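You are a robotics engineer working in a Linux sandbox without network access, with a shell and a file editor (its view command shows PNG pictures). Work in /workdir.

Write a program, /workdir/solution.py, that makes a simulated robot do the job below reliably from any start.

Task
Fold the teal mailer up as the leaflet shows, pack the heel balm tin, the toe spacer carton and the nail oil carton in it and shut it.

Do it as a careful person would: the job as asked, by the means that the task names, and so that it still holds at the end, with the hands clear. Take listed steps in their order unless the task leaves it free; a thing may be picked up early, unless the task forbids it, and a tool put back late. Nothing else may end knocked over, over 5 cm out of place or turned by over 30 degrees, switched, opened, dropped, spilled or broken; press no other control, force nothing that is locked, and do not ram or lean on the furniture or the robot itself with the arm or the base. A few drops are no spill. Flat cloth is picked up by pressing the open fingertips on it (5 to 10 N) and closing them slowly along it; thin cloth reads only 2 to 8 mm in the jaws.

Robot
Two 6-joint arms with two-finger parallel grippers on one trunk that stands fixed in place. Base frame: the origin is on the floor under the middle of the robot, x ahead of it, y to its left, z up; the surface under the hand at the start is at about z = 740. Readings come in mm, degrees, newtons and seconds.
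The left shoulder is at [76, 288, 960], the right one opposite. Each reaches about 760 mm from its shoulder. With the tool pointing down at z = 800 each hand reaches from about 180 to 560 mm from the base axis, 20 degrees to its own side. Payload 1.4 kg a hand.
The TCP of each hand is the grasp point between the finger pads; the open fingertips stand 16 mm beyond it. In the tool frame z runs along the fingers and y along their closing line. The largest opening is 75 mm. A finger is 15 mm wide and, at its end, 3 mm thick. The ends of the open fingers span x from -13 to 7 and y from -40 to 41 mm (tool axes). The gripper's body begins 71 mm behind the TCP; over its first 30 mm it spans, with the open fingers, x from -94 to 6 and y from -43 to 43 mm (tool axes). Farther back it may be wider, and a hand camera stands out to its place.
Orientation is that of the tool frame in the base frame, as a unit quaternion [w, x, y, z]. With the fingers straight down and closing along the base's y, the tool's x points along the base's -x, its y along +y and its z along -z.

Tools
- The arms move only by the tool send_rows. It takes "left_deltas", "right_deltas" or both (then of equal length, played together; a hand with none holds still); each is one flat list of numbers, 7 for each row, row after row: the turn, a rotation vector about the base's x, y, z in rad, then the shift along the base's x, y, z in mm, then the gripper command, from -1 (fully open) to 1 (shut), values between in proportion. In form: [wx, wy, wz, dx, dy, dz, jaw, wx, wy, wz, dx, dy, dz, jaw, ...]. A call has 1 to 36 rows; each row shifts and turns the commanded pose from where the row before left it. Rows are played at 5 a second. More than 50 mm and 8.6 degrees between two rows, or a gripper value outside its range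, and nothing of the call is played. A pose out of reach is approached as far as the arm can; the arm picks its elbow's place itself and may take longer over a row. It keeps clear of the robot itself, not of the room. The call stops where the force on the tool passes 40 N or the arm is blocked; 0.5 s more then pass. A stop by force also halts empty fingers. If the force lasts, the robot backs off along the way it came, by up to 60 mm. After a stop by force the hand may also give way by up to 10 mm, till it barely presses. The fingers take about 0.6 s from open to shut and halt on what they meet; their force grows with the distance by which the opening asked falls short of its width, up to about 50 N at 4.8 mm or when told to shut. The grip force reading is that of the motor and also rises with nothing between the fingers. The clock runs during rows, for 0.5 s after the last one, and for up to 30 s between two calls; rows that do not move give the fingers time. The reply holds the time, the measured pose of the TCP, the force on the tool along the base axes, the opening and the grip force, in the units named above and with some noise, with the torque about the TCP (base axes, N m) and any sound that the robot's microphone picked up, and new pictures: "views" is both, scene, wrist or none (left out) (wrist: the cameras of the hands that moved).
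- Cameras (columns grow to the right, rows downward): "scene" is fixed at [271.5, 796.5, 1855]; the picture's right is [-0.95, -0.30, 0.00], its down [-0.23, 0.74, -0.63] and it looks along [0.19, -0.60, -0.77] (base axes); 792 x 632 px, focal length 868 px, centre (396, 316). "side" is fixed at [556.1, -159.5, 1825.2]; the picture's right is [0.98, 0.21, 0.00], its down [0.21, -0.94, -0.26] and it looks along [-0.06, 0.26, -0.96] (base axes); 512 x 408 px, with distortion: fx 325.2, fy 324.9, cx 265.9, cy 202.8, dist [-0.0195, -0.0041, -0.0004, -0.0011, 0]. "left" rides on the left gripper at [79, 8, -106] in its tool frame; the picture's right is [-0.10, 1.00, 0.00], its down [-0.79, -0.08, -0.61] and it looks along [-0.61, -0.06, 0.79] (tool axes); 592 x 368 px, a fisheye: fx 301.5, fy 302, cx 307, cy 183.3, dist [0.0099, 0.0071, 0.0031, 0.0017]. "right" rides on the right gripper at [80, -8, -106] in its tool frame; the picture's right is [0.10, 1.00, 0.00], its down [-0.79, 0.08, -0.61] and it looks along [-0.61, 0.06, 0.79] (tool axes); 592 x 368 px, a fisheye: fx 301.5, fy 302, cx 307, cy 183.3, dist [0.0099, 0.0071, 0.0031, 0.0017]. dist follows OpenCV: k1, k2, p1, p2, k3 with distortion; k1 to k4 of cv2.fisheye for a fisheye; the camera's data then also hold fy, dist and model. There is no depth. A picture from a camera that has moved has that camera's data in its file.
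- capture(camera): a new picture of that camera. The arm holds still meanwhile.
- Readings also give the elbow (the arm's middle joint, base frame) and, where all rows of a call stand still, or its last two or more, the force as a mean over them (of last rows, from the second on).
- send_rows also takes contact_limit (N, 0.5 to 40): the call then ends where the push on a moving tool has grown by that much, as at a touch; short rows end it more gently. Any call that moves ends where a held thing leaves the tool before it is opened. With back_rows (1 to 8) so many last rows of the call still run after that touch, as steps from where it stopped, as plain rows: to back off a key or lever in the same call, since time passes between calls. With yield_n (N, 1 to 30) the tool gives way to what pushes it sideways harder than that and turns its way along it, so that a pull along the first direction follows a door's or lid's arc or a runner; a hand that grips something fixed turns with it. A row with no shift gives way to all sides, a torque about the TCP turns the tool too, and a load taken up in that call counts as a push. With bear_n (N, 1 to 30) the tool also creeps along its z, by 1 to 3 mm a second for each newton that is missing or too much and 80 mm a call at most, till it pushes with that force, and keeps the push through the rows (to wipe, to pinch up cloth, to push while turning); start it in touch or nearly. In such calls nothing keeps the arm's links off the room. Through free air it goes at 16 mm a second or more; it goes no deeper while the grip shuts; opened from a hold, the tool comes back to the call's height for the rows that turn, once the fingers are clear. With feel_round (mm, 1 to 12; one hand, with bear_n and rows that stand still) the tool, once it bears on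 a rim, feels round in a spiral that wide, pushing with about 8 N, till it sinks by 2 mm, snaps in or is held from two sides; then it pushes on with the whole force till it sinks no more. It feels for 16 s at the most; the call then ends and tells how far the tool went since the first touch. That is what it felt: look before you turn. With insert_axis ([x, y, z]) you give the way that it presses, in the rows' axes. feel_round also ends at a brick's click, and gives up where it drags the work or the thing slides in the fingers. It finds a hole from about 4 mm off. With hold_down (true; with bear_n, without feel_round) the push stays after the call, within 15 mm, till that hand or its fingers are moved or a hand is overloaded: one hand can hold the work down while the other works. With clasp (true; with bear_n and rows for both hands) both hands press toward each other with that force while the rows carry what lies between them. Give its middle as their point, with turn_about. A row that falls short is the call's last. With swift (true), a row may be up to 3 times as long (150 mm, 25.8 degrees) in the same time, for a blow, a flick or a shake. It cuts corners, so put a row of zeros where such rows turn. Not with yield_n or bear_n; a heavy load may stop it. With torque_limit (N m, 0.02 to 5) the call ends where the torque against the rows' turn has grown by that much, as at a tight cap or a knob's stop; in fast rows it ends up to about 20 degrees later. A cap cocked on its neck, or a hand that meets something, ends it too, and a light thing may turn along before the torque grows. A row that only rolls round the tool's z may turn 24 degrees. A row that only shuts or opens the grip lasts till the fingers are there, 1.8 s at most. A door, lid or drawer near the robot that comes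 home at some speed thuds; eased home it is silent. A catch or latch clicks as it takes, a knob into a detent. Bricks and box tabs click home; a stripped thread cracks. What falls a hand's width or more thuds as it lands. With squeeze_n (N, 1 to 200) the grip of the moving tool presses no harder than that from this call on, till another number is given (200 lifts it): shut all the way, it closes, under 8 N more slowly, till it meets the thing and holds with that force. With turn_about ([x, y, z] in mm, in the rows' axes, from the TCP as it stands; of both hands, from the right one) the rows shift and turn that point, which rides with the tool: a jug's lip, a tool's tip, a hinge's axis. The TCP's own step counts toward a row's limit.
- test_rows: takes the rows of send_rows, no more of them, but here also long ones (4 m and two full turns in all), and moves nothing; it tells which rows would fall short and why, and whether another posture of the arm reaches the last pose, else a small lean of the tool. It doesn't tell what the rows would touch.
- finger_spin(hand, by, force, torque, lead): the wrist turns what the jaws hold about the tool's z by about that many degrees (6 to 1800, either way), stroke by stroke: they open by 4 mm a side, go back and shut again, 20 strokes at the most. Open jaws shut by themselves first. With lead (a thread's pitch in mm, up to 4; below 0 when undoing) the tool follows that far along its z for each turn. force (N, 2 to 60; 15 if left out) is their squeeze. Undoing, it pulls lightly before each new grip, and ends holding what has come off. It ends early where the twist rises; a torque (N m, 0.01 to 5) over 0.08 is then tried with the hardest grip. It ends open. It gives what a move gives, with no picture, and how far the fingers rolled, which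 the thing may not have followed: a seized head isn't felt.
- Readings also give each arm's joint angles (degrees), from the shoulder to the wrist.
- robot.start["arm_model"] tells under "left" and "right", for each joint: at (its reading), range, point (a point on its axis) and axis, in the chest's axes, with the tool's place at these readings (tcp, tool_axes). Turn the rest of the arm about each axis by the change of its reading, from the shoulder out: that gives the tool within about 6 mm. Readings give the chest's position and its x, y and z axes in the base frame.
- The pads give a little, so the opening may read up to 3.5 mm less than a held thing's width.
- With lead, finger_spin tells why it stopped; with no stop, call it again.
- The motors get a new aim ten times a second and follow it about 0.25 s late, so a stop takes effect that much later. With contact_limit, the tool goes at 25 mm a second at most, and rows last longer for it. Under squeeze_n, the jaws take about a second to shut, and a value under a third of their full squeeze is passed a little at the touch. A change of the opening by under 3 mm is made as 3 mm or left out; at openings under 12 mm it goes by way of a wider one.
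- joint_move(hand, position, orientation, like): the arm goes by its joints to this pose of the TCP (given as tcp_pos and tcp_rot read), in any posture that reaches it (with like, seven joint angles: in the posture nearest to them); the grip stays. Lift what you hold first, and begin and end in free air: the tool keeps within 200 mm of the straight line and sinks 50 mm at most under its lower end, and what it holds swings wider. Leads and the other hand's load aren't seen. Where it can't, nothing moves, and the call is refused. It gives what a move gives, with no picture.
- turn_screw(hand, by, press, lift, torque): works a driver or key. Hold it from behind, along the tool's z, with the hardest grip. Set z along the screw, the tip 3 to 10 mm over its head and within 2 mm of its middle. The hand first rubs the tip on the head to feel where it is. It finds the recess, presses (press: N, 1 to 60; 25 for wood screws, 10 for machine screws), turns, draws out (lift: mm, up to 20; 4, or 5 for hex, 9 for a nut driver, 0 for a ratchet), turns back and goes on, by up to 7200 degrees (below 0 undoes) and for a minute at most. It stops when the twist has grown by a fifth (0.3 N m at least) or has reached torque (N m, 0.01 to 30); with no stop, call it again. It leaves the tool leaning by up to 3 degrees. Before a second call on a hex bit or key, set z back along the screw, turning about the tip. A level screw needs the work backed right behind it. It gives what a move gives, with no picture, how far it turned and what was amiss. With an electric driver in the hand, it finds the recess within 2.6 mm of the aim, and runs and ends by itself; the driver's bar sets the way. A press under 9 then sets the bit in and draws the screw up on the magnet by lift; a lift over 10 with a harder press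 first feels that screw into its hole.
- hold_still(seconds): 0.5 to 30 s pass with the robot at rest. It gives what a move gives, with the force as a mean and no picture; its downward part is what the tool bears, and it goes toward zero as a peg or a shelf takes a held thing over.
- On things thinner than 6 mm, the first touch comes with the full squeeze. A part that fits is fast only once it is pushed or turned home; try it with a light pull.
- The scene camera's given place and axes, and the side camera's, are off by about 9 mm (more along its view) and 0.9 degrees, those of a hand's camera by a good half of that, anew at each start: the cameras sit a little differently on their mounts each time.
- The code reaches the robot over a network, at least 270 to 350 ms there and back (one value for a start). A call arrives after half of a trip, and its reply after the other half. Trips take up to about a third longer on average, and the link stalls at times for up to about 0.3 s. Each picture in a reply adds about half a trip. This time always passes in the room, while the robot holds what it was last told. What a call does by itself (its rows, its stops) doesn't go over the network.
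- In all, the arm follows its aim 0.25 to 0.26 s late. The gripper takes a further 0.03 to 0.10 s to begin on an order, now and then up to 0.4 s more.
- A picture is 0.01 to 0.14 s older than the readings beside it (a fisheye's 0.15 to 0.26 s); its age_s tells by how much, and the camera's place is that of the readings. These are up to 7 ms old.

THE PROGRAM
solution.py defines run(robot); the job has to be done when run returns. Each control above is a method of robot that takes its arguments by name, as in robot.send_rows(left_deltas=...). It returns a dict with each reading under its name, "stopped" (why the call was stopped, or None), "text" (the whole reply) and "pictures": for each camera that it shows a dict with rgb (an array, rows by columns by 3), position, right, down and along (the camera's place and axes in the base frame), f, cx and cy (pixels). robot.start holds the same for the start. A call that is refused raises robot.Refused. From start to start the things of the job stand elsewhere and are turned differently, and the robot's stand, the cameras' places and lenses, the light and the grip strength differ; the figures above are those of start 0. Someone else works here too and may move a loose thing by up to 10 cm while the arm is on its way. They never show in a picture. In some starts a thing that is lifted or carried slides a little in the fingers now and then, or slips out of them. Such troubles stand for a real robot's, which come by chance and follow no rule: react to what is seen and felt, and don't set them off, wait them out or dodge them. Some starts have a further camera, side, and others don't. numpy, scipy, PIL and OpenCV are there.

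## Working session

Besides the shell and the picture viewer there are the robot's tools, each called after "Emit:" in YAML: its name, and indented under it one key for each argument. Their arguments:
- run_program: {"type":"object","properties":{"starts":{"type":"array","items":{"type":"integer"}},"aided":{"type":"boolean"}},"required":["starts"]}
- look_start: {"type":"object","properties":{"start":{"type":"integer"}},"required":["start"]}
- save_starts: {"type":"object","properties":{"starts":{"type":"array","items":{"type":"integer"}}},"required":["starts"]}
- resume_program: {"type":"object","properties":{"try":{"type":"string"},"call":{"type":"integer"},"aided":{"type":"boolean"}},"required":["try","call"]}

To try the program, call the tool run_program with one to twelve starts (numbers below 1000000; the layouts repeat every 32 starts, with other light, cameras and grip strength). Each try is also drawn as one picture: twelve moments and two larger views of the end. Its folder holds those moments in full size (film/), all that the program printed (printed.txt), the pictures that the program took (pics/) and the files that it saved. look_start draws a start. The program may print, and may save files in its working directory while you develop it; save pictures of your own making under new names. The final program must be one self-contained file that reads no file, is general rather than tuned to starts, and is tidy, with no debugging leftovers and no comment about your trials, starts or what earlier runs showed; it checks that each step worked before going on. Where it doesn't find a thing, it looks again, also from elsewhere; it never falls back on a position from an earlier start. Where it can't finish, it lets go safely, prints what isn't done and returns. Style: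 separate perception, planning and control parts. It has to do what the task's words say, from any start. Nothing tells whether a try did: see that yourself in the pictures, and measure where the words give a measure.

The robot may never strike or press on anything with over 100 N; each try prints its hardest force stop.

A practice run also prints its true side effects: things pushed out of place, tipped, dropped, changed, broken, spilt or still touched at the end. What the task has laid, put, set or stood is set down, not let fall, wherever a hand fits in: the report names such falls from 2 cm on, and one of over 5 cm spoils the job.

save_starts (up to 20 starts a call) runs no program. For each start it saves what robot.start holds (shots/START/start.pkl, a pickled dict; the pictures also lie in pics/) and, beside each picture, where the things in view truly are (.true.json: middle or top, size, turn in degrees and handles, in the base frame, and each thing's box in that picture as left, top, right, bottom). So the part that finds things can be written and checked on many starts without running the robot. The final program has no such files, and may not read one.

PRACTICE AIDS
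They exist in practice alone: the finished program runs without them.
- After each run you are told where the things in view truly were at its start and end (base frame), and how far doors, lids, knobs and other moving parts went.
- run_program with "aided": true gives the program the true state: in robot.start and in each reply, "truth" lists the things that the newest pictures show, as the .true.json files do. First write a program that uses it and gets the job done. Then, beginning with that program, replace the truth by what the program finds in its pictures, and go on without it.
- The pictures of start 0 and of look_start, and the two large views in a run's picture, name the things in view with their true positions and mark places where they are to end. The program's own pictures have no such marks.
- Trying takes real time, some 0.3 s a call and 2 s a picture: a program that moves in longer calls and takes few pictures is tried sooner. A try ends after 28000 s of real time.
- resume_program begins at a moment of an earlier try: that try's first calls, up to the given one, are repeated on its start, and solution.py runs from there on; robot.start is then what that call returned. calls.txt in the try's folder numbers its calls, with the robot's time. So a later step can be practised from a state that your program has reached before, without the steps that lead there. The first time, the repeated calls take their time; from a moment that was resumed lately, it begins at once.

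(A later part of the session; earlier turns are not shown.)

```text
truly, at the start (base frame, mm): teal mailer middle [372.0, 156.0, 741.0], turned -103.0 degrees; heel balm tin middle [511.0, -99.0, 756.0], turned 154.0 degrees; teal mailer inside top [375.0, 155.0, 743.0], turned -103.0 degrees; toe spacer carton middle [482.0, -175.0, 756.0], turned 159.0 degrees; nail oil carton middle [456.0, -245.0, 757.0], turned 164.0 degrees; teal mailer front wall middle [281.0, 176.0, 741.0], turned to 0.0 degrees (shut 90.0, open 0.0); teal mailer back wall middle [462.0, 135.0, 741.0], turned to -0.0 degrees (shut 90.0, open 0.0); teal mailer left outer wall middle [401.0, 288.0, 741.0], turned to 0.0 degrees (shut 90.0, open 0.0); order board middle [483.0, -172.0, 744.0], turned 159.0 degrees; teal mailer left front ear middle [310.0, 300.0, 741.0], turned to -0.0 degrees (shut 90.0, open 0.0); teal mailer right outer wall middle [342.0, 24.0, 741.0], turned to 0.0 degrees (shut 90.0, open 0.0); teal mailer right front ear middle [254.0, 52.0, 741.0], turned to -0.0 degrees (shut 90.0, open 0.0); teal mailer right inner wall middle [326.0, -43.0, 741.0], turned to 0.0 degrees (shut 90.0, open 0.0); teal mailer left back ear middle [489.0, 260.0, 741.0], turned to 0.0 degrees (shut 90.0, open 0.0); teal mailer left wall top middle [409.0, 322.0, 741.0], turned to 0.0 degrees (shut 90.0, open 0.0); teal mailer right back ear middle [433.0, 11.0, 741.0], turned to 0.0 degrees (shut 90.0, open 0.0)
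truly, at the end (base frame, mm): teal mailer middle [377.0, 94.0, 741.0], turned -86.0 degrees; heel balm tin middle [373.0, 149.0, 752.0], turned -110.0 degrees; toe spacer carton middle [387.0, 41.0, 751.0], turned -178.0 degrees; nail oil carton middle [383.0, 90.0, 752.0], turned -175.0 degrees; teal mailer left wall top middle [370.0, 194.0, 805.0], turned to 89.1 degrees (shut 90.0, open 0.0); teal mailer left outer wall middle [370.0, 198.0, 773.0], turned to 89.6 degrees (shut 90.0, open 0.0); teal mailer left front ear middle [336.0, 192.0, 772.0], turned to 89.5 degrees (shut 90.0, open 0.0); teal mailer left lid wing middle [371.0, 186.0, 779.0], turned to 90.8 degrees (shut 90.0, open 0.0); teal mailer left inner wall middle [370.0, 191.0, 774.0], turned to 90.3 degrees (shut 90.0, open 0.0); teal mailer left back ear middle [403.0, 197.0, 771.0], turned to 89.6 degrees (shut 90.0, open 0.0); teal mailer lid middle [378.0, 94.0, 802.0], turned to 91.0 degrees (shut 90.0, open 0.0); order board middle [486.0, -172.0, 744.0], turned 160.0 degrees; teal mailer front wall middle [316.0, 90.0, 773.0], turned to 89.2 degrees (shut 90.0, open 0.0); teal mailer tuck flap middle [319.0, 90.0, 772.0], turned to 88.6 degrees (shut 90.0, open 0.0); teal mailer back wall middle [438.0, 99.0, 773.0], turned to 91.2 degrees (shut 90.0, open 0.0); teal mailer right wall top middle [385.0, -5.0, 805.0], turned to 85.1 degrees (shut 90.0, open 0.0)
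truly, parts that move: teal mailer front wall turns from 90 (shut) to 0 (open) degrees: 0 at the start, 0 to 144.5 on the way, 89.2 at the end; teal mailer back wall turns from 90 (shut) to 0 (open) degrees: -0 at the start, -0.1 to 158.7 on the way, 91.2 at the end; teal mailer left outer wall turns from 90 (shut) to 0 (open) degrees: 0 at the start, 0 to 90.4 on the way, 89.6 at the end; teal mailer left front ear turns from 90 (shut) to 0 (open) degrees: -0 at the start, -13.8 to 164.5 on the way, 89.5 at the end; teal mailer right outer wall turns from 90 (shut) to 0 (open) degrees: 0 at the start, 0 to 90.4 on the way, 89.6 at the end; teal mailer right front ear turns from 90 (shut) to 0 (open) degrees: -0 at the start, -13.8 to 167.6 on the way, 89.5 at the end; teal mailer right inner wall turns from 90 (shut) to 0 (open) degrees: 0 at the start, 0 to 109.3 on the way, 94.2 at the end; teal mailer left back ear turns from 90 (shut) to 0 (open) degrees: 0 at the start, -61.2 to 156.7 on the way, 89.6 at the end
UNDONE []
wall 02:19:50 02:51:35 calls 460 time 1012.5 real 1904

start 139: the program ran to its end; ended at 684 s after 332 calls; force stops 0; side effects: pc balm was dropped, not set down; heel balm tin was let fall 13 cm into its place; picture: runs/077_start139/film.png
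truly, at the start (base frame, mm): teal mailer middle [403.0, 0.0, 741.0], turned -55.0 degrees; heel balm tin middle [325.0, -248.0, 756.0], turned -173.0 degrees; teal mailer inside top [406.0, 2.0, 743.0], turned -55.0 degrees; toe spacer carton middle [342.0, -327.0, 756.0], turned -168.0 degrees; nail oil carton middle [358.0, -400.0, 757.0], turned -163.0 degrees; teal mailer left front ear middle [255.0, 52.0, 741.0], turned to -0.0 degrees (shut 90.0, open 0.0); teal mailer front wall middle [327.0, -53.0, 741.0], turned to 0.0 degrees (shut 90.0, open 0.0); teal mailer left outer wall middle [326.0, 110.0, 741.0], turned to 0.0 degrees (shut 90.0, open 0.0); teal mailer left wall top middle [306.0, 139.0, 741.0], turned to 0.0 degrees (shut 90.0, open 0.0); order board middle [341.0, -324.0, 744.0], turned -168.0 degrees; teal mailer left inner wall middle [286.0, 167.0, 741.0], turned to 0.0 degrees (shut 90.0, open 0.0); teal mailer left back ear middle [406.0, 157.0, 741.0], turned to 0.0 degrees (shut 90.0, open 0.0); teal mailer back wall middle [480.0, 53.0, 741.0], turned to -0.0 degrees (shut 90.0, open 0.0); teal mailer right front ear middle [401.0, -157.0, 741.0], turned to -0.0 degrees (shut 90.0, open 0.0); teal mailer right outer wall middle [480.0, -111.0, 741.0], turned to 0.0 degrees (shut 90.0, open 0.0); teal mailer right wall top middle [500.0, -140.0, 741.0], turned to 0.0 degrees (shut 90.0, open 0.0)
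truly, at the end (base frame, mm): teal mailer middle [410.0, 93.0, 741.0], turned -85.0 degrees; heel balm tin middle [287.0, 69.0, 748.0], turned -102.0 degrees; teal mailer inside top [414.0, 94.0, 743.0], turned -85.0 degrees; toe spacer carton middle [324.0, -372.0, 756.0], turned -175.0 degrees; nail oil carton middle [382.0, -410.0, 757.0], turned -166.0 degrees; teal mailer left lid wing middle [463.0, 214.0, 865.0], turned to 0.9 degrees (shut 90.0, open 0.0); order board middle [342.0, -324.0, 744.0], turned -168.0 degrees; teal mailer left wall top middle [401.0, 193.0, 805.0], turned to 89.8 degrees (shut 90.0, open 0.0); teal mailer left front ear middle [367.0, 190.0, 772.0], turned to 89.5 degrees (shut 90.0, open 0.0); teal mailer left outer wall middle [401.0, 196.0, 773.0], turned to 89.6 degrees (shut 90.0, open 0.0); teal mailer left inner wall middle [402.0, 189.0, 774.0], turned to 89.5 degrees (shut 90.0, open 0.0); teal mailer tuck flap middle [476.0, 99.0, 952.0], turned to -1.2 degrees (shut 90.0, open 0.0); teal mailer left back ear middle [436.0, 196.0, 772.0], turned to 89.5 degrees (shut 90.0, open 0.0); teal mailer lid middle [474.0, 99.0, 864.0], turned to -0.7 degrees (shut 90.0, open 0.0); teal mailer front wall middle [349.0, 88.0, 773.0], turned to 89.9 degrees (shut 90.0, open 0.0); teal mailer back wall middle [472.0, 99.0, 773.0], turned to 89.3 degrees (shut 90.0, open 0.0)
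truly, parts that move: teal mailer left front ear turns from 90 (shut) to 0 (open) degrees: -0 at the start, -14.3 to 165.5 on the way, 89.5 at the end; teal mailer front wall turns from 90 (shut) to 0 (open) degrees: 0 at the start, 0 to 144.8 on the way, 89.9 at the end; teal mailer left outer wall turns from 90 (shut) to 0 (open) degrees: 0 at the start, 0 to 90.4 on the way, 89.6 at the end; teal mailer left wall top turns from 90 (shut) to 0 (open) degrees: 0 at the start, 0 to 98.6 on the way, 89.8 at the end; teal mailer left inner wall turns from 90 (shut) to 0 (open) degrees: 0 at the start, 0 to 107.4 on the way, 89.5 at the end; teal mailer left back ear turns from 90 (shut) to 0 (open) degrees: 0 at the start, -59.6 to 160 on the way, 89.5 at the end; teal mailer back wall turns from 90 (shut) to 0 (open) degrees: -0 at the start, -0.1 to 158.1 on the way, 89.3 at the end; teal mailer right front ear turns from 90 (shut) to 0 (open) degrees: -0 at the start, -14.3 to 168.2 on the way, 89.5 at the end
the heel balm tin went into the mailer, but cannot be made out there
UNDONE ['pack the toe spacer carton']
wall 02:20:22 02:43:09 calls 332 time 621.4 real 1367
```

```bash
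cd /workdir && ls && ls runs | tail -15 && wc -l src/*.py && grep -n "TEXT" runs/077_start134/trace.txt | cut -c1-400 | head -20
```

```text
dev
final.sh
final_070.py
last.sh
mk.sh
pics
runs
seq.sh
shots
solution.py
src
src_ctx11
src_ctx12
src_ctx14a
src_ctx14b
src_ctx15a
src_ctx16a
src_ctx7
src_ctx8
src_ctx9
start0
tab.py
v
072_start68
073_start62
074_start68
075_start68
076_start68
077_start130
077_start131
077_start132
077_start133
077_start134
077_start135
077_start136
077_start137
077_start138
077_start139
    99 src/10_geom.py
   116 src/20_arm.py
   147 src/30_mailer.py
   265 src/40_sight.py
   133 src/42_sight2.py
   133 src/44_things.py
   348 src/50_plan.py
    68 src/52_places.py
   470 src/55_moves.py
   196 src/56_moves2.py
   287 src/60_control.py
   334 src/70_job.py
     7 src/90_main.py
  2603 total
190:   TEXT 204 ['heard: click, click']
219:   TEXT 234 ['heard: click, click']
324:   TEXT 333 ['stopped in row 9 (right hand): the force on the tool passed its limit at 91 N (the readings are from after the stop); the commanded pose is now the measured one']
```

```bash
cd /workdir && cat src/70_job.py
```

```text
# ======================================================================
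# The job: which step is due, and whether it has worked
# ======================================================================

LOOKOUTS = [vec(swing, *arm, 90, 0) for arm in ((5, 90, 82), (25, 65, 70)) for swing in (10, 45, -20)]
UPRIGHT, SQUARE_WING, BENT_TUCK = 72., 79., 46.
REACH = 685.


def sweep_postures(*values):
    return dict(zip(fold_front_ear.limits, values))


class Job:
    def __init__(self, hands):
        self.m, self.box = hands, hands.box
        self.tin = Item('heel balm tin', 'green', (50, 50, 17), 10.)
        self.toe = Item('toe spacer carton', 'orange', (76, 42, 17), 8.)
        self.nail = Item('nail oil carton', 'purple', (84, 30, 18), 8.)
        self.items, self.board = (self.tin, self.toe, self.nail), Item('board', 'wood', (240, 130, 8))
        self.floorplan, self.stowed, self.count = None, {}, collections.Counter()

    def steps(self):
        """The leaflet's steps: name, the test whether it is done, and what brings it nearer."""
        def folded(name, angle):
            return lambda: self.box[name] > angle

        yield 'find the things', lambda: self.floorplan is not None, self.survey
        yield 'fold up the front wall', folded('front', UPRIGHT), self.front_wall
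        yield 'fold up the back wall', self.back_stands, self.back_wall
        for side in (1, -1):
            yield f'fold in the {FLANK[side]} ears', partial(self.ears_in, side), partial(self.side_wall, side)
        for side in (-1, 1):
            yield f'lock the {FLANK[side]} side wall', partial(self.locked, side), partial(self.side_wall, side)
        for item in self.items:
            yield f'pack the {item.name}', partial(self.packed, item), partial(self.pack, item)
        for side in (1, -1):
            yield f'bend the {FLANK[side]} wing', folded(FLANK[side] + ' wing', SQUARE_WING), partial(self.wing, side)
        yield 'bend the tuck', folded('tuck', BENT_TUCK), self.tuck
        yield 'shut the lid', self.is_shut, self.lid

    def work(self):
        """Goes through the steps in their order; gives the names of those that are not done."""
        steps = list(self.steps())
        for number, (name, done, advance) in enumerate(steps):
            for _ in range(16):
                if done():
                    break
                try:
                    advance()
                    self.stand_back()
                except Trouble as trouble:
                    print(f'{name}: {trouble}')
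                    self.recover()
            if not done():
                self.give_up()
                return [step[0] for step in steps[number:]]
        return []

    def give_up(self):
        """Lays back what the right hand carries, and takes both hands away."""
        load = self.m.load
        try:
            if load:
                set_down(self.m, load.item.bottom * Z, 70., load.flip, frame=load.item.place)
        except Trouble as trouble:
            print(f'laying back the {load.item.name}: {trouble}')
        self.recover()

    def stand_back(self):
        """Parks the free hands and looks at the mailer, if need be also from elsewhere."""
        free = [hand for hand in SIDE if hand not in self.m.grips]
        for q in [PARK] + LOOKOUTS[:1]:
            for hand in free:
                self.m.park(hand, q)
            if self.m.observe(*SIDE):
                for item, place in self.stowed.items():
                    item.place = self.box.absolute(place)
                return
        raise Trouble('the mailer is not seen')

    def recover(self):
        """Takes both hands off the mailer and looks at it."""
        m = self.m
        for _ in range(3):
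            try:
                m.relax()
                for hand in sorted(SIDE, key=lambda h: h in m.grips):
                    m.withdraw(hand)
                return self.stand_back()
            except Trouble as trouble:
                print(f'letting go: {trouble}')
                m.observe(*SIDE)

    def attempt(self, move, options, least):
        """Makes a move in the best way near one of the options, if that leaves enough room."""
        choice, room = tune(self.m, move, options)
        if room >= least:
            move(self.m, **choice)
        return room >= least

    def perform(self, move, *options, **fixed):
        if not self.attempt(move, [{**option, **fixed} for option in options or [{}]], -25.):
            raise Trouble('there is no room to ' + move.__name__.replace('_', ' '))

    def harder(self, name, first, step, last):
        """A value that grows each time the same fold has to be made again."""
        self.count[name] += 1
        return min(first + step * (self.count[name] - 1), last)

    # Finding things

    def survey(self):
        m = self.m
        self.stand_back()
        for item in self.items:
            if not self.locate(item):
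                raise Trouble(f'the {item.name} is not seen')
        middle = np.mean([item.place[:2] for item in self.items], 0)
        self.find_board([(*spot, item.place[2] + 90.)
                         for item in (self.toe, self.nail) for spot in (middle, item.place[:2])])
        near = table_edge(m.pictures, m.sight.mean, self.box.place[0] - 50.)
        self.floorplan = Floorplan(near, max(np.vstack(self.box.outlines())[:, 0].max() + 25., 700.))

    def find_board(self, seeds):
        self.board.place, _ = find_thing(self.m.pictures, self.m.sight.mean, self.board, seeds, 25.)
        self.m.blocks = [self.board, *self.items]

    def spot(self, item):
        """Searches the latest pictures for an item; tells whether they show it."""
        pictures, state = self.m.pictures, self.m.sight.mean
        seeds = [(*spot, 0.) for spot in strongest_spots(pictures, state, item.colour, item.top, 32, 3)]
        place, agreement, roll = max(((*find_thing(pictures, state, item.rolled(roll), seeds, 20.), roll)
                                      for roll in range(0, 360, 90 if item.handled else 360)), key=lambda fit: fit[1])
        if agreement >= .2:
            self.note(item, place, roll)
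        return agreement >= .2

    def note(self, item, place, roll):
        item.place = place
        self.stowed.pop(item, None)
        if self.box.locked and self.box.holds(item):
            self.stowed[item] = self.box.relative(place)
        on_board = self.floorplan is None or self.board.gap(frame_of(place)[1]) == 0.
        item.lay(roll, CARD if item in self.stowed else self.board.top * on_board)

    def inspect(self, item):
        """Looks from close by at where an item is thought to lie; tells whether it is seen."""
        spot = self.box.absolute(.7 * Y * self.box.relative(item.place)) if self.box.holds(item) else item.place
        self.perform(hover, *(dict(swing=swing) for swing in (0, 50, -50)), spot=spot)
        self.m.observe('right')
        self.m.park('right')
        return self.spot(item)

    def locate(self, item, closely=False):
        """Looks for an item, if need be also from elsewhere; tells whether it is seen."""
        if self.spot(item) and not closely or closely and self.inspect(item):
            return True
        for q in LOOKOUTS:
            self.m.park('right', q)
            self.m.observe('right')
            if self.spot(item) and (not closely or self.inspect(item)):
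                return True
        return False

    # Moving and holding the mailer

    def bring(self, station, exactly=False):
        """Slides the mailer toward the best place for a station; tells whether it did."""
        fuss = .5 if exactly else (.5 if self.m.grips else 1.2) * (1. + .25 * self.count[station])
        goal = self.floorplan.better_place(self.m, station, fuss)
        if goal is None or (np.abs(goal - self.box.place) < fuss * vec(8., 8., 3.)).all():
            return False
        self.count[station] += 1
        route = self.floorplan.route(self.m, goal)
        for hand in list(self.m.grips):
            if not self.attempt(slide, [dict(hand=hand, route=route)], -8.):
                self.free(hand)
            return True
        for count, least in ((8, 4.), (6, 4.), (4, 4.), (3, -10.)):
            options = [dict(hand=hand, camera=camera, along=along, route=route[:count])
                       for along in (0, -55, 55) for camera in (1, -1) for hand in SIDE]
            if self.attempt(carry, options, least):
                return True
        return False

    def free(self, *hands):
        for hand in hands:
            release(self.m, hand)
            self.m.park(hand)

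    # The folds

    def front_wall(self):
        if self.box['front'] < 14.:
            level = (3.2, 4.2, 2.2)[(self.count['pry'] - self.count['drag']) % 3]
            options = [dict(hand=hand, camera=camera, along=along, level=level)
                       for hand in SIDE for camera in (1, -1) for along in (-50, 50)]
            self.count['pry'] += 1
            if not self.attempt(pry_up, options, -3. * self.count['drag']):
                self.drag()
        elif not self.bring(FOR_END_WALLS):
            self.perform(set_front_wall, hand='left', camera=1, angle=self.harder('front', 150., 5., 160.))

    def drag(self):
        _, y, yaw = self.box.place
        self.count['drag'] += 1
        goal = self.floorplan.better_place(self.m, Station((405, np.clip(y, 60, 260), yaw), (20, 80, .1)), -1.)
        self.perform(drag_blank, *(dict(hand=hand, camera=camera) for camera in (180, 90, 270) for hand in SIDE),
                     route=self.floorplan.route(self.m, goal))

    def back_stands(self):
        tries = self.count['back']
        return self.box['back'] > max(86.5 - 2. * tries, UPRIGHT) and (self.box['lid'] < 10. or tries > 5)

    def back_wall(self):
        if 'right' not in self.m.grips:
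            if self.bring(FOR_END_WALLS):
                return
            self.perform(pin_for_lid, lean_u=-30. if self.box['lid'] > 10. else -38.)
        if self.box['back'] + .6 * self.box['lid'] < 10.:
            return self.perform(lift_lid, gently=self.harder('lift', 5.5, 1., 10.))
        self.perform(set_back_wall, angle=self.harder('back', 157., 3., 163.))

    def open_ears(self, side):
        return [end for end in ('front', 'back') if self.box[f'{FLANK[side]} {end} ear'] < UPRIGHT]

    def ears_in(self, side):
        return not self.open_ears(side)

    def locked(self, side):
        return FLANK[side] + ' outer' in self.box.locked

    def side_wall(self, side):
        hand, holder = FLANK[side], FLANK[-side]
        rolled = self.box[hand + ' top'] + self.box[hand + ' inner']
        if self.m.clicks and self.box[hand + ' outer'] > 75. and rolled > 160.:
            self.m.clicks = 0
            return note_locked(self.box, side)
        self.free(hand)
        if (side < 0 or holder not in self.m.grips) and self.bring(FOR_SIDE_WALLS):
            return
        if holder not in self.m.grips:
            self.perform(hold, hand=holder, camera=-side, lean=30., along=-side * 63., tilt=11.)
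        raised = self.box[hand + ' outer'] > 25.
        if not raised and self.open_ears(side):
            for end in self.open_ears(side):
                self.perform({'front': fold_front_ear, 'back': fold_back_ear}[end], side=side,
                             angle=self.harder((end, side), 159., 5., 169.))
        elif self.box['back'] < (86. if raised else 80.) - self.count['stand']:
            self.perform(stand_back_wall, side=side, push=self.harder('stand', 3.5, 1., 6.))
        else:
            self.perform(roll_side_wall if raised else raise_side_wall, side=side)

    def packed(self, item):
        """Whether an item lies in the mailer, clear of where the tuck and the wings will go."""
        if item not in self.stowed:
            return False
        u, v, yaw = self.stowed[item]
        extent = item.half if item.round else np.abs(rz(yaw)[:2, :2]) @ item.half
        return (u - extent[0] > -55. and abs(v) + extent[1] < 86.) or self.count[item] > 1

    def slot(self, item):
        """Where along the mailer an item has most room."""
        def room(v):
            spot = frame_of(self.box.absolute(v * Y))[1]
            return min((other.gap(spot) for other in self.stowed if other is not item), default=0.)

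        return max(np.arange(53., -54., -1.), key=room)

    def pack(self, item):
        m = self.m
        if m.grips:
            return self.bring(FOR_THE_LID) or self.free(*SIDE)
        if not m.load and not self.ready_to_take(item):
            return
        v, facings = self.slot(item), (-90, -135, 180) if item.round else (180,)
        self.count[item] += self.stowed.pop(item, None) is not None
        item.handled = True
        if m.load:
            self.perform(put_in, *(dict(facing=facing) for facing in facings), v=v)
        else:
            self.perform(pack, *(dict(flip=flip, facing=facing, lean=lean) for facing in facings
                                 for lean in ((20, 38) if item.round else (38,))
                                 for flip in range(0, 360, 30 if item.round else 180)), item=item, v=v)
        item.place = self.box.absolute(v * Y)
        item.lay(item.roll, CARD)
        m.blocks = [self.board, *self.items]
        self.stand_back()
        self.spot(item)

    def ready_to_take(self, item):
        """Finds an item and makes room for taking it; tells whether it is to be taken now."""
        if not self.locate(item, item.handled):
            if not self.box.holds(item):
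                raise Trouble(f'the {item.name} is not seen')
            print(f'the {item.name} went into the mailer, but cannot be made out there')
            self.note(item, self.box.absolute(self.slot(item) * Y), 0)
        self.find_board([self.board.place])
        if self.packed(item) or self.bring(FOR_THE_LID):
            return False
        if np.linalg.norm((item.place - shoulder('right'))[:2]) > REACH and not self.count['board']:
            self.perform(draw_board, board=self.board)
            self.count['board'] += 1
            return False
        return True

    def perform_on_lid(self, move, **choice):
        """Makes a move at the lid, or first slides the mailer to where there is room for it."""
        if self.bring(FOR_THE_LID):
            return
        if not self.attempt(move, [choice], 0.):
            if self.bring(FOR_THE_LID, exactly=True):
                return
            self.perform(move, choice)
        self.count[move, choice['side']] += 1

    def wing(self, side):
        postures = sweep_postures(*{1: (3, 33, 220, -53, -15, 249), -1: (-1, 46, 144, -53, 27, 257)}[side])
        self.perform_on_lid(fold_wing, **postures, side=side, camera=-side,
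                            angle=min(169. + 3. * self.count[fold_wing, side], 175.))

    def tuck(self):
        self.perform_on_lid(fold_tuck, side=-1, camera=-1, angle=min(115. + 6. * self.count[fold_tuck, -1], 127.))

    def lid(self):
        if self.box['lid'] < 68.:
            self.perform_on_lid(lead_tuck_in, side=-1, camera=-1)
        else:
            self.perform(press_lid, dict(hand='right'), dict(hand='left'))
            self.count['press'] += 1

    def is_shut(self):
        return self.count['press'] > 0 and self.box['lid'] > 79. and self.box['tuck'] > 75.
```

```bash
cd /workdir && sed -n 225,380p runs/077_start134/trace.txt | cut -c1-260
```

```text
 = slide Lbox=12@0/9 right [400 85 3]
      ~240 move r at [-38 -102 69] short [1 -11 -4] w 9.2
   [243] look lr 0.86 moved[-5 13 -0] [395 95 3] err [-0 3 -0]  
# pack the heel balm tin @243 t=564 real=1134
      ~244 move l at [-34 105 71] short [-2 2 -1] w 30.1
      ~245 move l at [-83 107 154] short [2 0 -1] w 30.1
      ~246 travel l at [-54 266 271] short [4 3 1] w 30.1
      ~247 move r at [-34 -114 69] short [-3 1 -3] w 29.9
      ~248 move r at [-84 -115 151] short [-2 -1 -1] w 29.9
      ~249 travel r at [-92 -455 271] short [2 -1 0] w 29.9
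   [252] look lr 0.95 moved[2 -8 2] [399 85 4] err [-2 6 0]  
# pack the heel balm tin @252 t=581 real=1169
   [252] spot True heel [421 -132 3] roll 0 bot 8 q 0.56 true [423 -137 756] -63.0 tilt 0
   board [489 -92 32] q 0.49
 = pack Rbox=-0@17/22 lean=38 tilt=-2 skew=0 u=-4 shift=-0 swing=-5 more_lean=-1 more_tilt=-3 flip=240 facing=-135 v=53 
      ~253 travel r at [7 -224 71] short [-1 -1 -3] w 75.1
   [254] look_at heel [424 -133 3] roll 0 bot 8 q 0.68 true [423 -137 756] -63.0 tilt 0
      ~255 move r at [11 -225 11] short [-0 -1 3] w 74.9
      ~256 move r at [11 -225 11] short [-3 -0 3] w 49.0
      ~257 move r at [11 -225 71] short [-2 2 4] w 49.0
   DROP heel balm tin row 1/14
      ~258 travel r at [-23 -170 155] short [0 0 0] w 59.9
pack the heel balm tin: test drop
      ~259 move r at [-23 -170 155] short [1 1 1] w 72.0
      ~260 move r at [-39 -194 215] short [2 -1 2] w 72.0
      ~261 travel r at [-105 -445 271] short [1 -2 4] w 72.0
   [264] look lr 0.95 [399 85 4] err [-3 6 0]  
# pack the heel balm tin @264 t=608 real=1209
   [264] spot True heel [425 -133 191] roll 0 bot 8 q 0.54 0.13 0.54 0.13 true [427 -138 756] -64.0 tilt 0
 = hover Rik=10@0/1 lean=-11 swing=-60 distance=270 
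      ~265 travel r at [42 -251 135] short [1 -0 -0] w 75.1
   [267] look r 0.91 [399 85 4] err [-2 6 1]  
      ~268 travel r at [-106 -445 271] short [-1 2 -1] w 75.1
   [268] spot True heel [426 -134 -149] roll 0 bot 8 q 0.61 0.08 0.61 0.06 true [427 -138 756] -64.0 tilt 0
   board [489 -90 33] q 0.68 [490 -96 744] -58.0
 = pack Rbox=0@17/22 lean=38 tilt=-1 skew=0 u=-3 shift=-0 swing=-3 more_lean=-2 more_tilt=-3 flip=30 facing=-135 v=53 
      ~269 travel r at [12 -226 71] short [-0 -2 1] w 75.1
   [270] look_at heel [430 -132 -149] roll 0 bot 8 q 0.70 true [427 -138 756] -64.0 tilt 0
      ~271 move r at [15 -224 11] short [2 -1 2] w 74.9
      ~272 move r at [15 -224 11] short [-1 -0 2] w 49.0
      ~273 move r at [15 -224 71] short [-1 -1 1] w 49.0
      ~275 travel r at [-3 53 100] short [2 -1 -0] w 49.0
   [277] look r 0.73 [399 85 4] err [-1 5 1]  
      ~278 move r at [-3 53 7] short [-1 4 3] w 49.0
      ~279 move r at [-3 53 100] short [-3 4 2] w 57.8
      ~280 travel r at [-108 -444 271] short [2 4 2] w 57.8
   [283] look lr 0.95 [398 85 4] err [-2 6 0]  
   [283] spot True heel [391 139 -49] roll 0 bot 3 q 0.70 0.07 0.70 0.05 true [394 132 752] -78.0 tilt 0
   [286] look lr 0.95 [398 85 4] err [-2 6 0]  
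# pack the toe spacer carton @286 t=653 real=1289
   [286] spot False toe  [493 -93 -42] roll 0 bot 8 q 0.18 true [492 -94 756] -58.0 tilt 0
      ~287 travel r at [-103 -339 263] short [1 -3 3] w 57.8
   [289] look r 0.94 [398 85 4] err [-2 4 0]  
   [289] spot False toe  [493 -93 -42] roll 0 bot 8 q 0.11 true [492 -94 756] -58.0 tilt 0
      ~290 travel r at [-165 -192 263] short [4 -4 0] w 57.8
   [292] look r 0.89 [398 85 4] err [-2 4 0]  
   [292] spot True toe  [491 -90 -56] roll 0 bot 8 q 0.38 true [492 -94 756] -58.0 tilt 0
   board [488 -90 33] q 0.58
 = pack Rbox=7@17/22 lean=38 tilt=4 skew=-4 u=-4 shift=-0 swing=-4 more_lean=-5 more_tilt=7 flip=0 facing=180 v=-53 
      ~294 travel r at [87 -194 71] short [-2 -0 -2] w 71.8
   [295] look_at toe  [490 -89 -57] roll 0 bot 8 q 0.62 true [492 -94 756] -58.0 tilt 0
      ~296 move r at [86 -193 11] short [-1 0 1] w 71.8
      ~297 move r at [86 -193 11] short [5 1 2] w 41.2
      ~298 move r at [86 -193 71] short [0 0 4] w 41.2
   DROP toe spacer carton row 4/27
      ~299 travel r at [18 -240 85] short [0 0 0] w 52.2
pack the toe spacer carton: test drop
      ~300 move r at [18 -240 85] short [1 0 1] w 64.3
      ~301 move r at [27 -264 147] short [-0 1 -3] w 64.3
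      ~302 travel r at [-102 -444 271] short [2 1 -4] w 64.3
   [305] look lr 0.95 [398 85 4] err [-3 5 0]  
# pack the toe spacer carton @305 t=694 real=1340
   [305] spot True toe  [453 -125 -83] roll 0 bot 8 q 0.34 0.05 0.10 0.08 true [456 -130 756] -86.0 tilt 0
 = hover Lik=11@0/1 lean=-1 swing=-60 distance=265 
      ~307 travel r at [55 -230 135] short [-2 -3 -3] w 75.1
   [309] look r 0.90 [398 85 4] err [-3 5 0]  
      ~310 travel r at [-102 -445 271] short [-2 0 -1] w 75.1
   [310] spot True toe  [455 -126 -85] roll 0 bot 8 q 0.53 0.25 0.27 0.15 true [456 -130 756] -86.0 tilt 0
   board [488 -88 33] q 0.62 [490 -96 744] -58.0
 = pack Rbox=6@17/22 lean=38 tilt=5 skew=-1 u=-5 shift=1 swing=-3 more_lean=-4 more_tilt=5 flip=0 facing=180 v=-53 
      ~312 travel r at [44 -228 72] short [7 -1 2] w 72.0
   [313] look_at toe  [457 -123 -85] roll 0 bot 8 q 0.48 true [456 -130 756] -86.0 tilt 0
      ~314 move r at [45 -226 12] short [8 -2 2] w 71.8
      ~315 move r at [45 -226 12] short [14 -3 4] w 41.4
      ~316 move r at [45 -226 72] short [7 -4 3] w 41.4
      ~318 travel r at [-5 -52 101] short [6 4 5] w 41.2
   [320] look r 0.86 [398 85 4] err [-3 5 1]  
      ~321 move r at [-5 -52 8] short [3 1 2] w 41.2
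      ~322 move r at [-5 -52 101] short [-0 3 2] w 50.0
      ~323 travel r at [-102 -444 271] short [-4 5 -2] w 50.0
   [326] look lr 0.96 [398 85 4] err [-3 6 0]  
   [326] spot True toe  [402 36 185] roll 0 bot 3 q 0.33 0.23 0.18 0.12 true [402 29 751] -177.0 tilt 0
   [329] look lr 0.95 [398 85 4] err [-3 6 0]  
# pack the nail oil carton @329 t=744 real=1420
   [329] spot True nail [553 -49 -53] roll 0 bot 8 q 0.40 true [556 -55 757] -53.0 tilt 0
   board [487 -93 32] q 0.48
 = pack Rbox=-4@1/22 lean=32 tilt=9 skew=-8 u=-7 shift=-0 swing=2 more_lean=-2 more_tilt=0 flip=0 facing=180 v=-10 
      ~331 travel r at [152 -158 73] short [2 -3 2] w 59.9
   [332] look_at nail [554 -48 -52] roll 0 bot 8 q 0.68 true [556 -55 757] -53.0 tilt 0
   TEXT 333 ['stopped in row 9 (right hand): the force on the tool passed its limit at 91 N (the readings are from after the stop); the commanded pose is now the measured one']
      ~333 move r at [145 -152 18] short [0 0 0] w 59.9
pack the nail oil carton: the right arm was stopped: stopped in row 9 (right hand): the force on the tool passed its limit at 91 N (the readings are from after the stop); the commanded pose is now the measured one
      ~334 move r at [145 -152 18] short [-1 -0 -3] w 72.4
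      ~335 move r at [150 -172 46] short [-0 2 1] w 72.4
      ~336 travel r at [-101 -446 271] short [0 -0 4] w 72.4
   [339] look lr 0.95 [398 86 4] err [-3 6 0]  
# pack the nail oil carton @339 t=768 real=1445
   [339] spot True nail [552 -49 -53] roll 0 bot 8 q 0.40 0.23 0.14 0.27 true [556 -55 757] -53.0 tilt 0
 = hover Lik=10@0/1 lean=20 swing=-29 distance=254 
      ~340 travel r at [121 -149 123] short [2 -4 -2] w 75.1
   [342] look r 0.92 [398 86 4] err [-2 6 0]  
      ~343 travel r at [-102 -447 271] short [3 2 -1] w 75.1
   [343] spot True nail [552 -50 -47] roll 0 bot 8 q 0.45 0.31 0.25 0.31 true [556 -55 757] -53.0 tilt 0
   board [486 -87 31] q 0.47 [490 -96 744] -58.0
 = pack Rik=-8@0/23 lean=21 tilt=9 skew=2 u=-3 shift=-0 swing=-1 more_lean=1 more_tilt=-1 flip=0 facing=180 v=-10 
      ~345 travel r at [151 -160 73] short [4 -2 4] w 59.9
   [346] look_at nail [554 -48 -52] roll 0 bot 8 q 0.68 true [556 -55 757] -53.0 tilt 0
      ~347 move r at [153 -159 12] short [-7 -2 -40] w 59.8
      ~348 move r at [153 -159 12] short [-6 2 -14] w 1.6
pack the nail oil carton: the right fingers stand 2 mm apart, not 13 to 23
      ~349 move r at [153 -159 12] short [-7 2 -14] w 1.6
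      ~350 move r at [153 -159 12] short [-13 -3 -16] w 25.4
      ~351 move r at [156 -173 47] short [7 3 13] w 25.6
      ~353 travel r at [-102 -447 271] short [1 -0 -2] w 25.6
   [356] look lr 0.92 moved[-40 28 -1] [359 114 3] err [-3 6 0] fr=89(+1) 
# pack the nail oil carton @356 t=811 real=1507
   [356] spot True nail [549 -50 -61] roll 0 bot 8 q 0.37 0.35 0.20 0.28 true [551 -59 757] -57.0 tilt 0
 = hover Lik=10@0/1 lean=21 swing=-35 distance=255 
      ~357 travel r at [157 -177 124] short [-3 -0 7] w 74.9
   [359] look r 0.87 [359 114 3] err [-3 7 1]  
      ~361 travel r at [-60 -479 271] short [4 0 -4] w 74.9
   [361] spot True nail [549 -52 -56] roll 0 bot 8 q 0.60 0.43 0.35 0.41 true [551 -59 757] -57.0 tilt 0
   board [486 -89 212] q 0.55 [490 -96 744] -58.0
 = carry Rik=12@0/25 lean=10 along=0 tilt=13 left camera=1 [390 85 3]
      ~362 travel l at [-75 0 80] short [1 -2 -2] w 30.1
   [364] look l 0.91 [359 114 3] err [-3 6 0]  
      ~365 move l at [-63 -0 29] short [2 -3 1] w 2.2
      ~366 move l at [-63 -0 29] short [0 -3 1] w 2.2
      ~367 move l at [-61 -0 29] short [0 -3 1] w 2.2
      ~368 move l at [-62 -0 29] short [5 -5 1] w 2.2
      ~369 move l at [-62 -0 29] short [3 -3 1] w 2.2
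      ~370 move l at [-51 0 85] short [1 -2 1] w 24.5
      ~371 travel l at [-49 279 271] short [-0 -1 4] w 24.5
   [374] look lr 0.94 [389 79 3] err [-2 7 1]  
# pack the nail oil carton @374 t=849 real=1566
   [374] spot True nail [550 -49 -61] roll 0 bot 8 q 0.35 0.35 0.20 0.28 true [551 -59 757] -57.0 tilt 0
 = hover Lik=12@0/1 lean=21 swing=-35 distance=255 
      ~375 travel r at [128 -140 124] short [-1 -4 2] w 74.9
   [377] look r 0.90 [389 79 3] err [-2 7 0]  
      ~378 travel r at [-88 -442 271] short [5 -1 3] w 74.9
   [378] spot False nail [550 -49 -61] roll 0 bot 8 q 0.03 0.02 0.02 0.04 true [551 -59 757] -57.0 tilt 0
      ~379 travel r at [-90 -335 263] short [3 2 -2] w 74.9
   [381] look r 0.94 [389 79 3] err [-2 5 1]  
   [381] spot False nail [550 -49 -61] roll 0 bot 8 q 0.03 0.02 0.02 0.04 true [551 -59 757] -57.0 tilt 0
      ~382 travel r at [-154 -189 263] short [2 1 -0] w 74.9
   [384] look r 0.85 [389 79 3] err [-3 5 1]  
```

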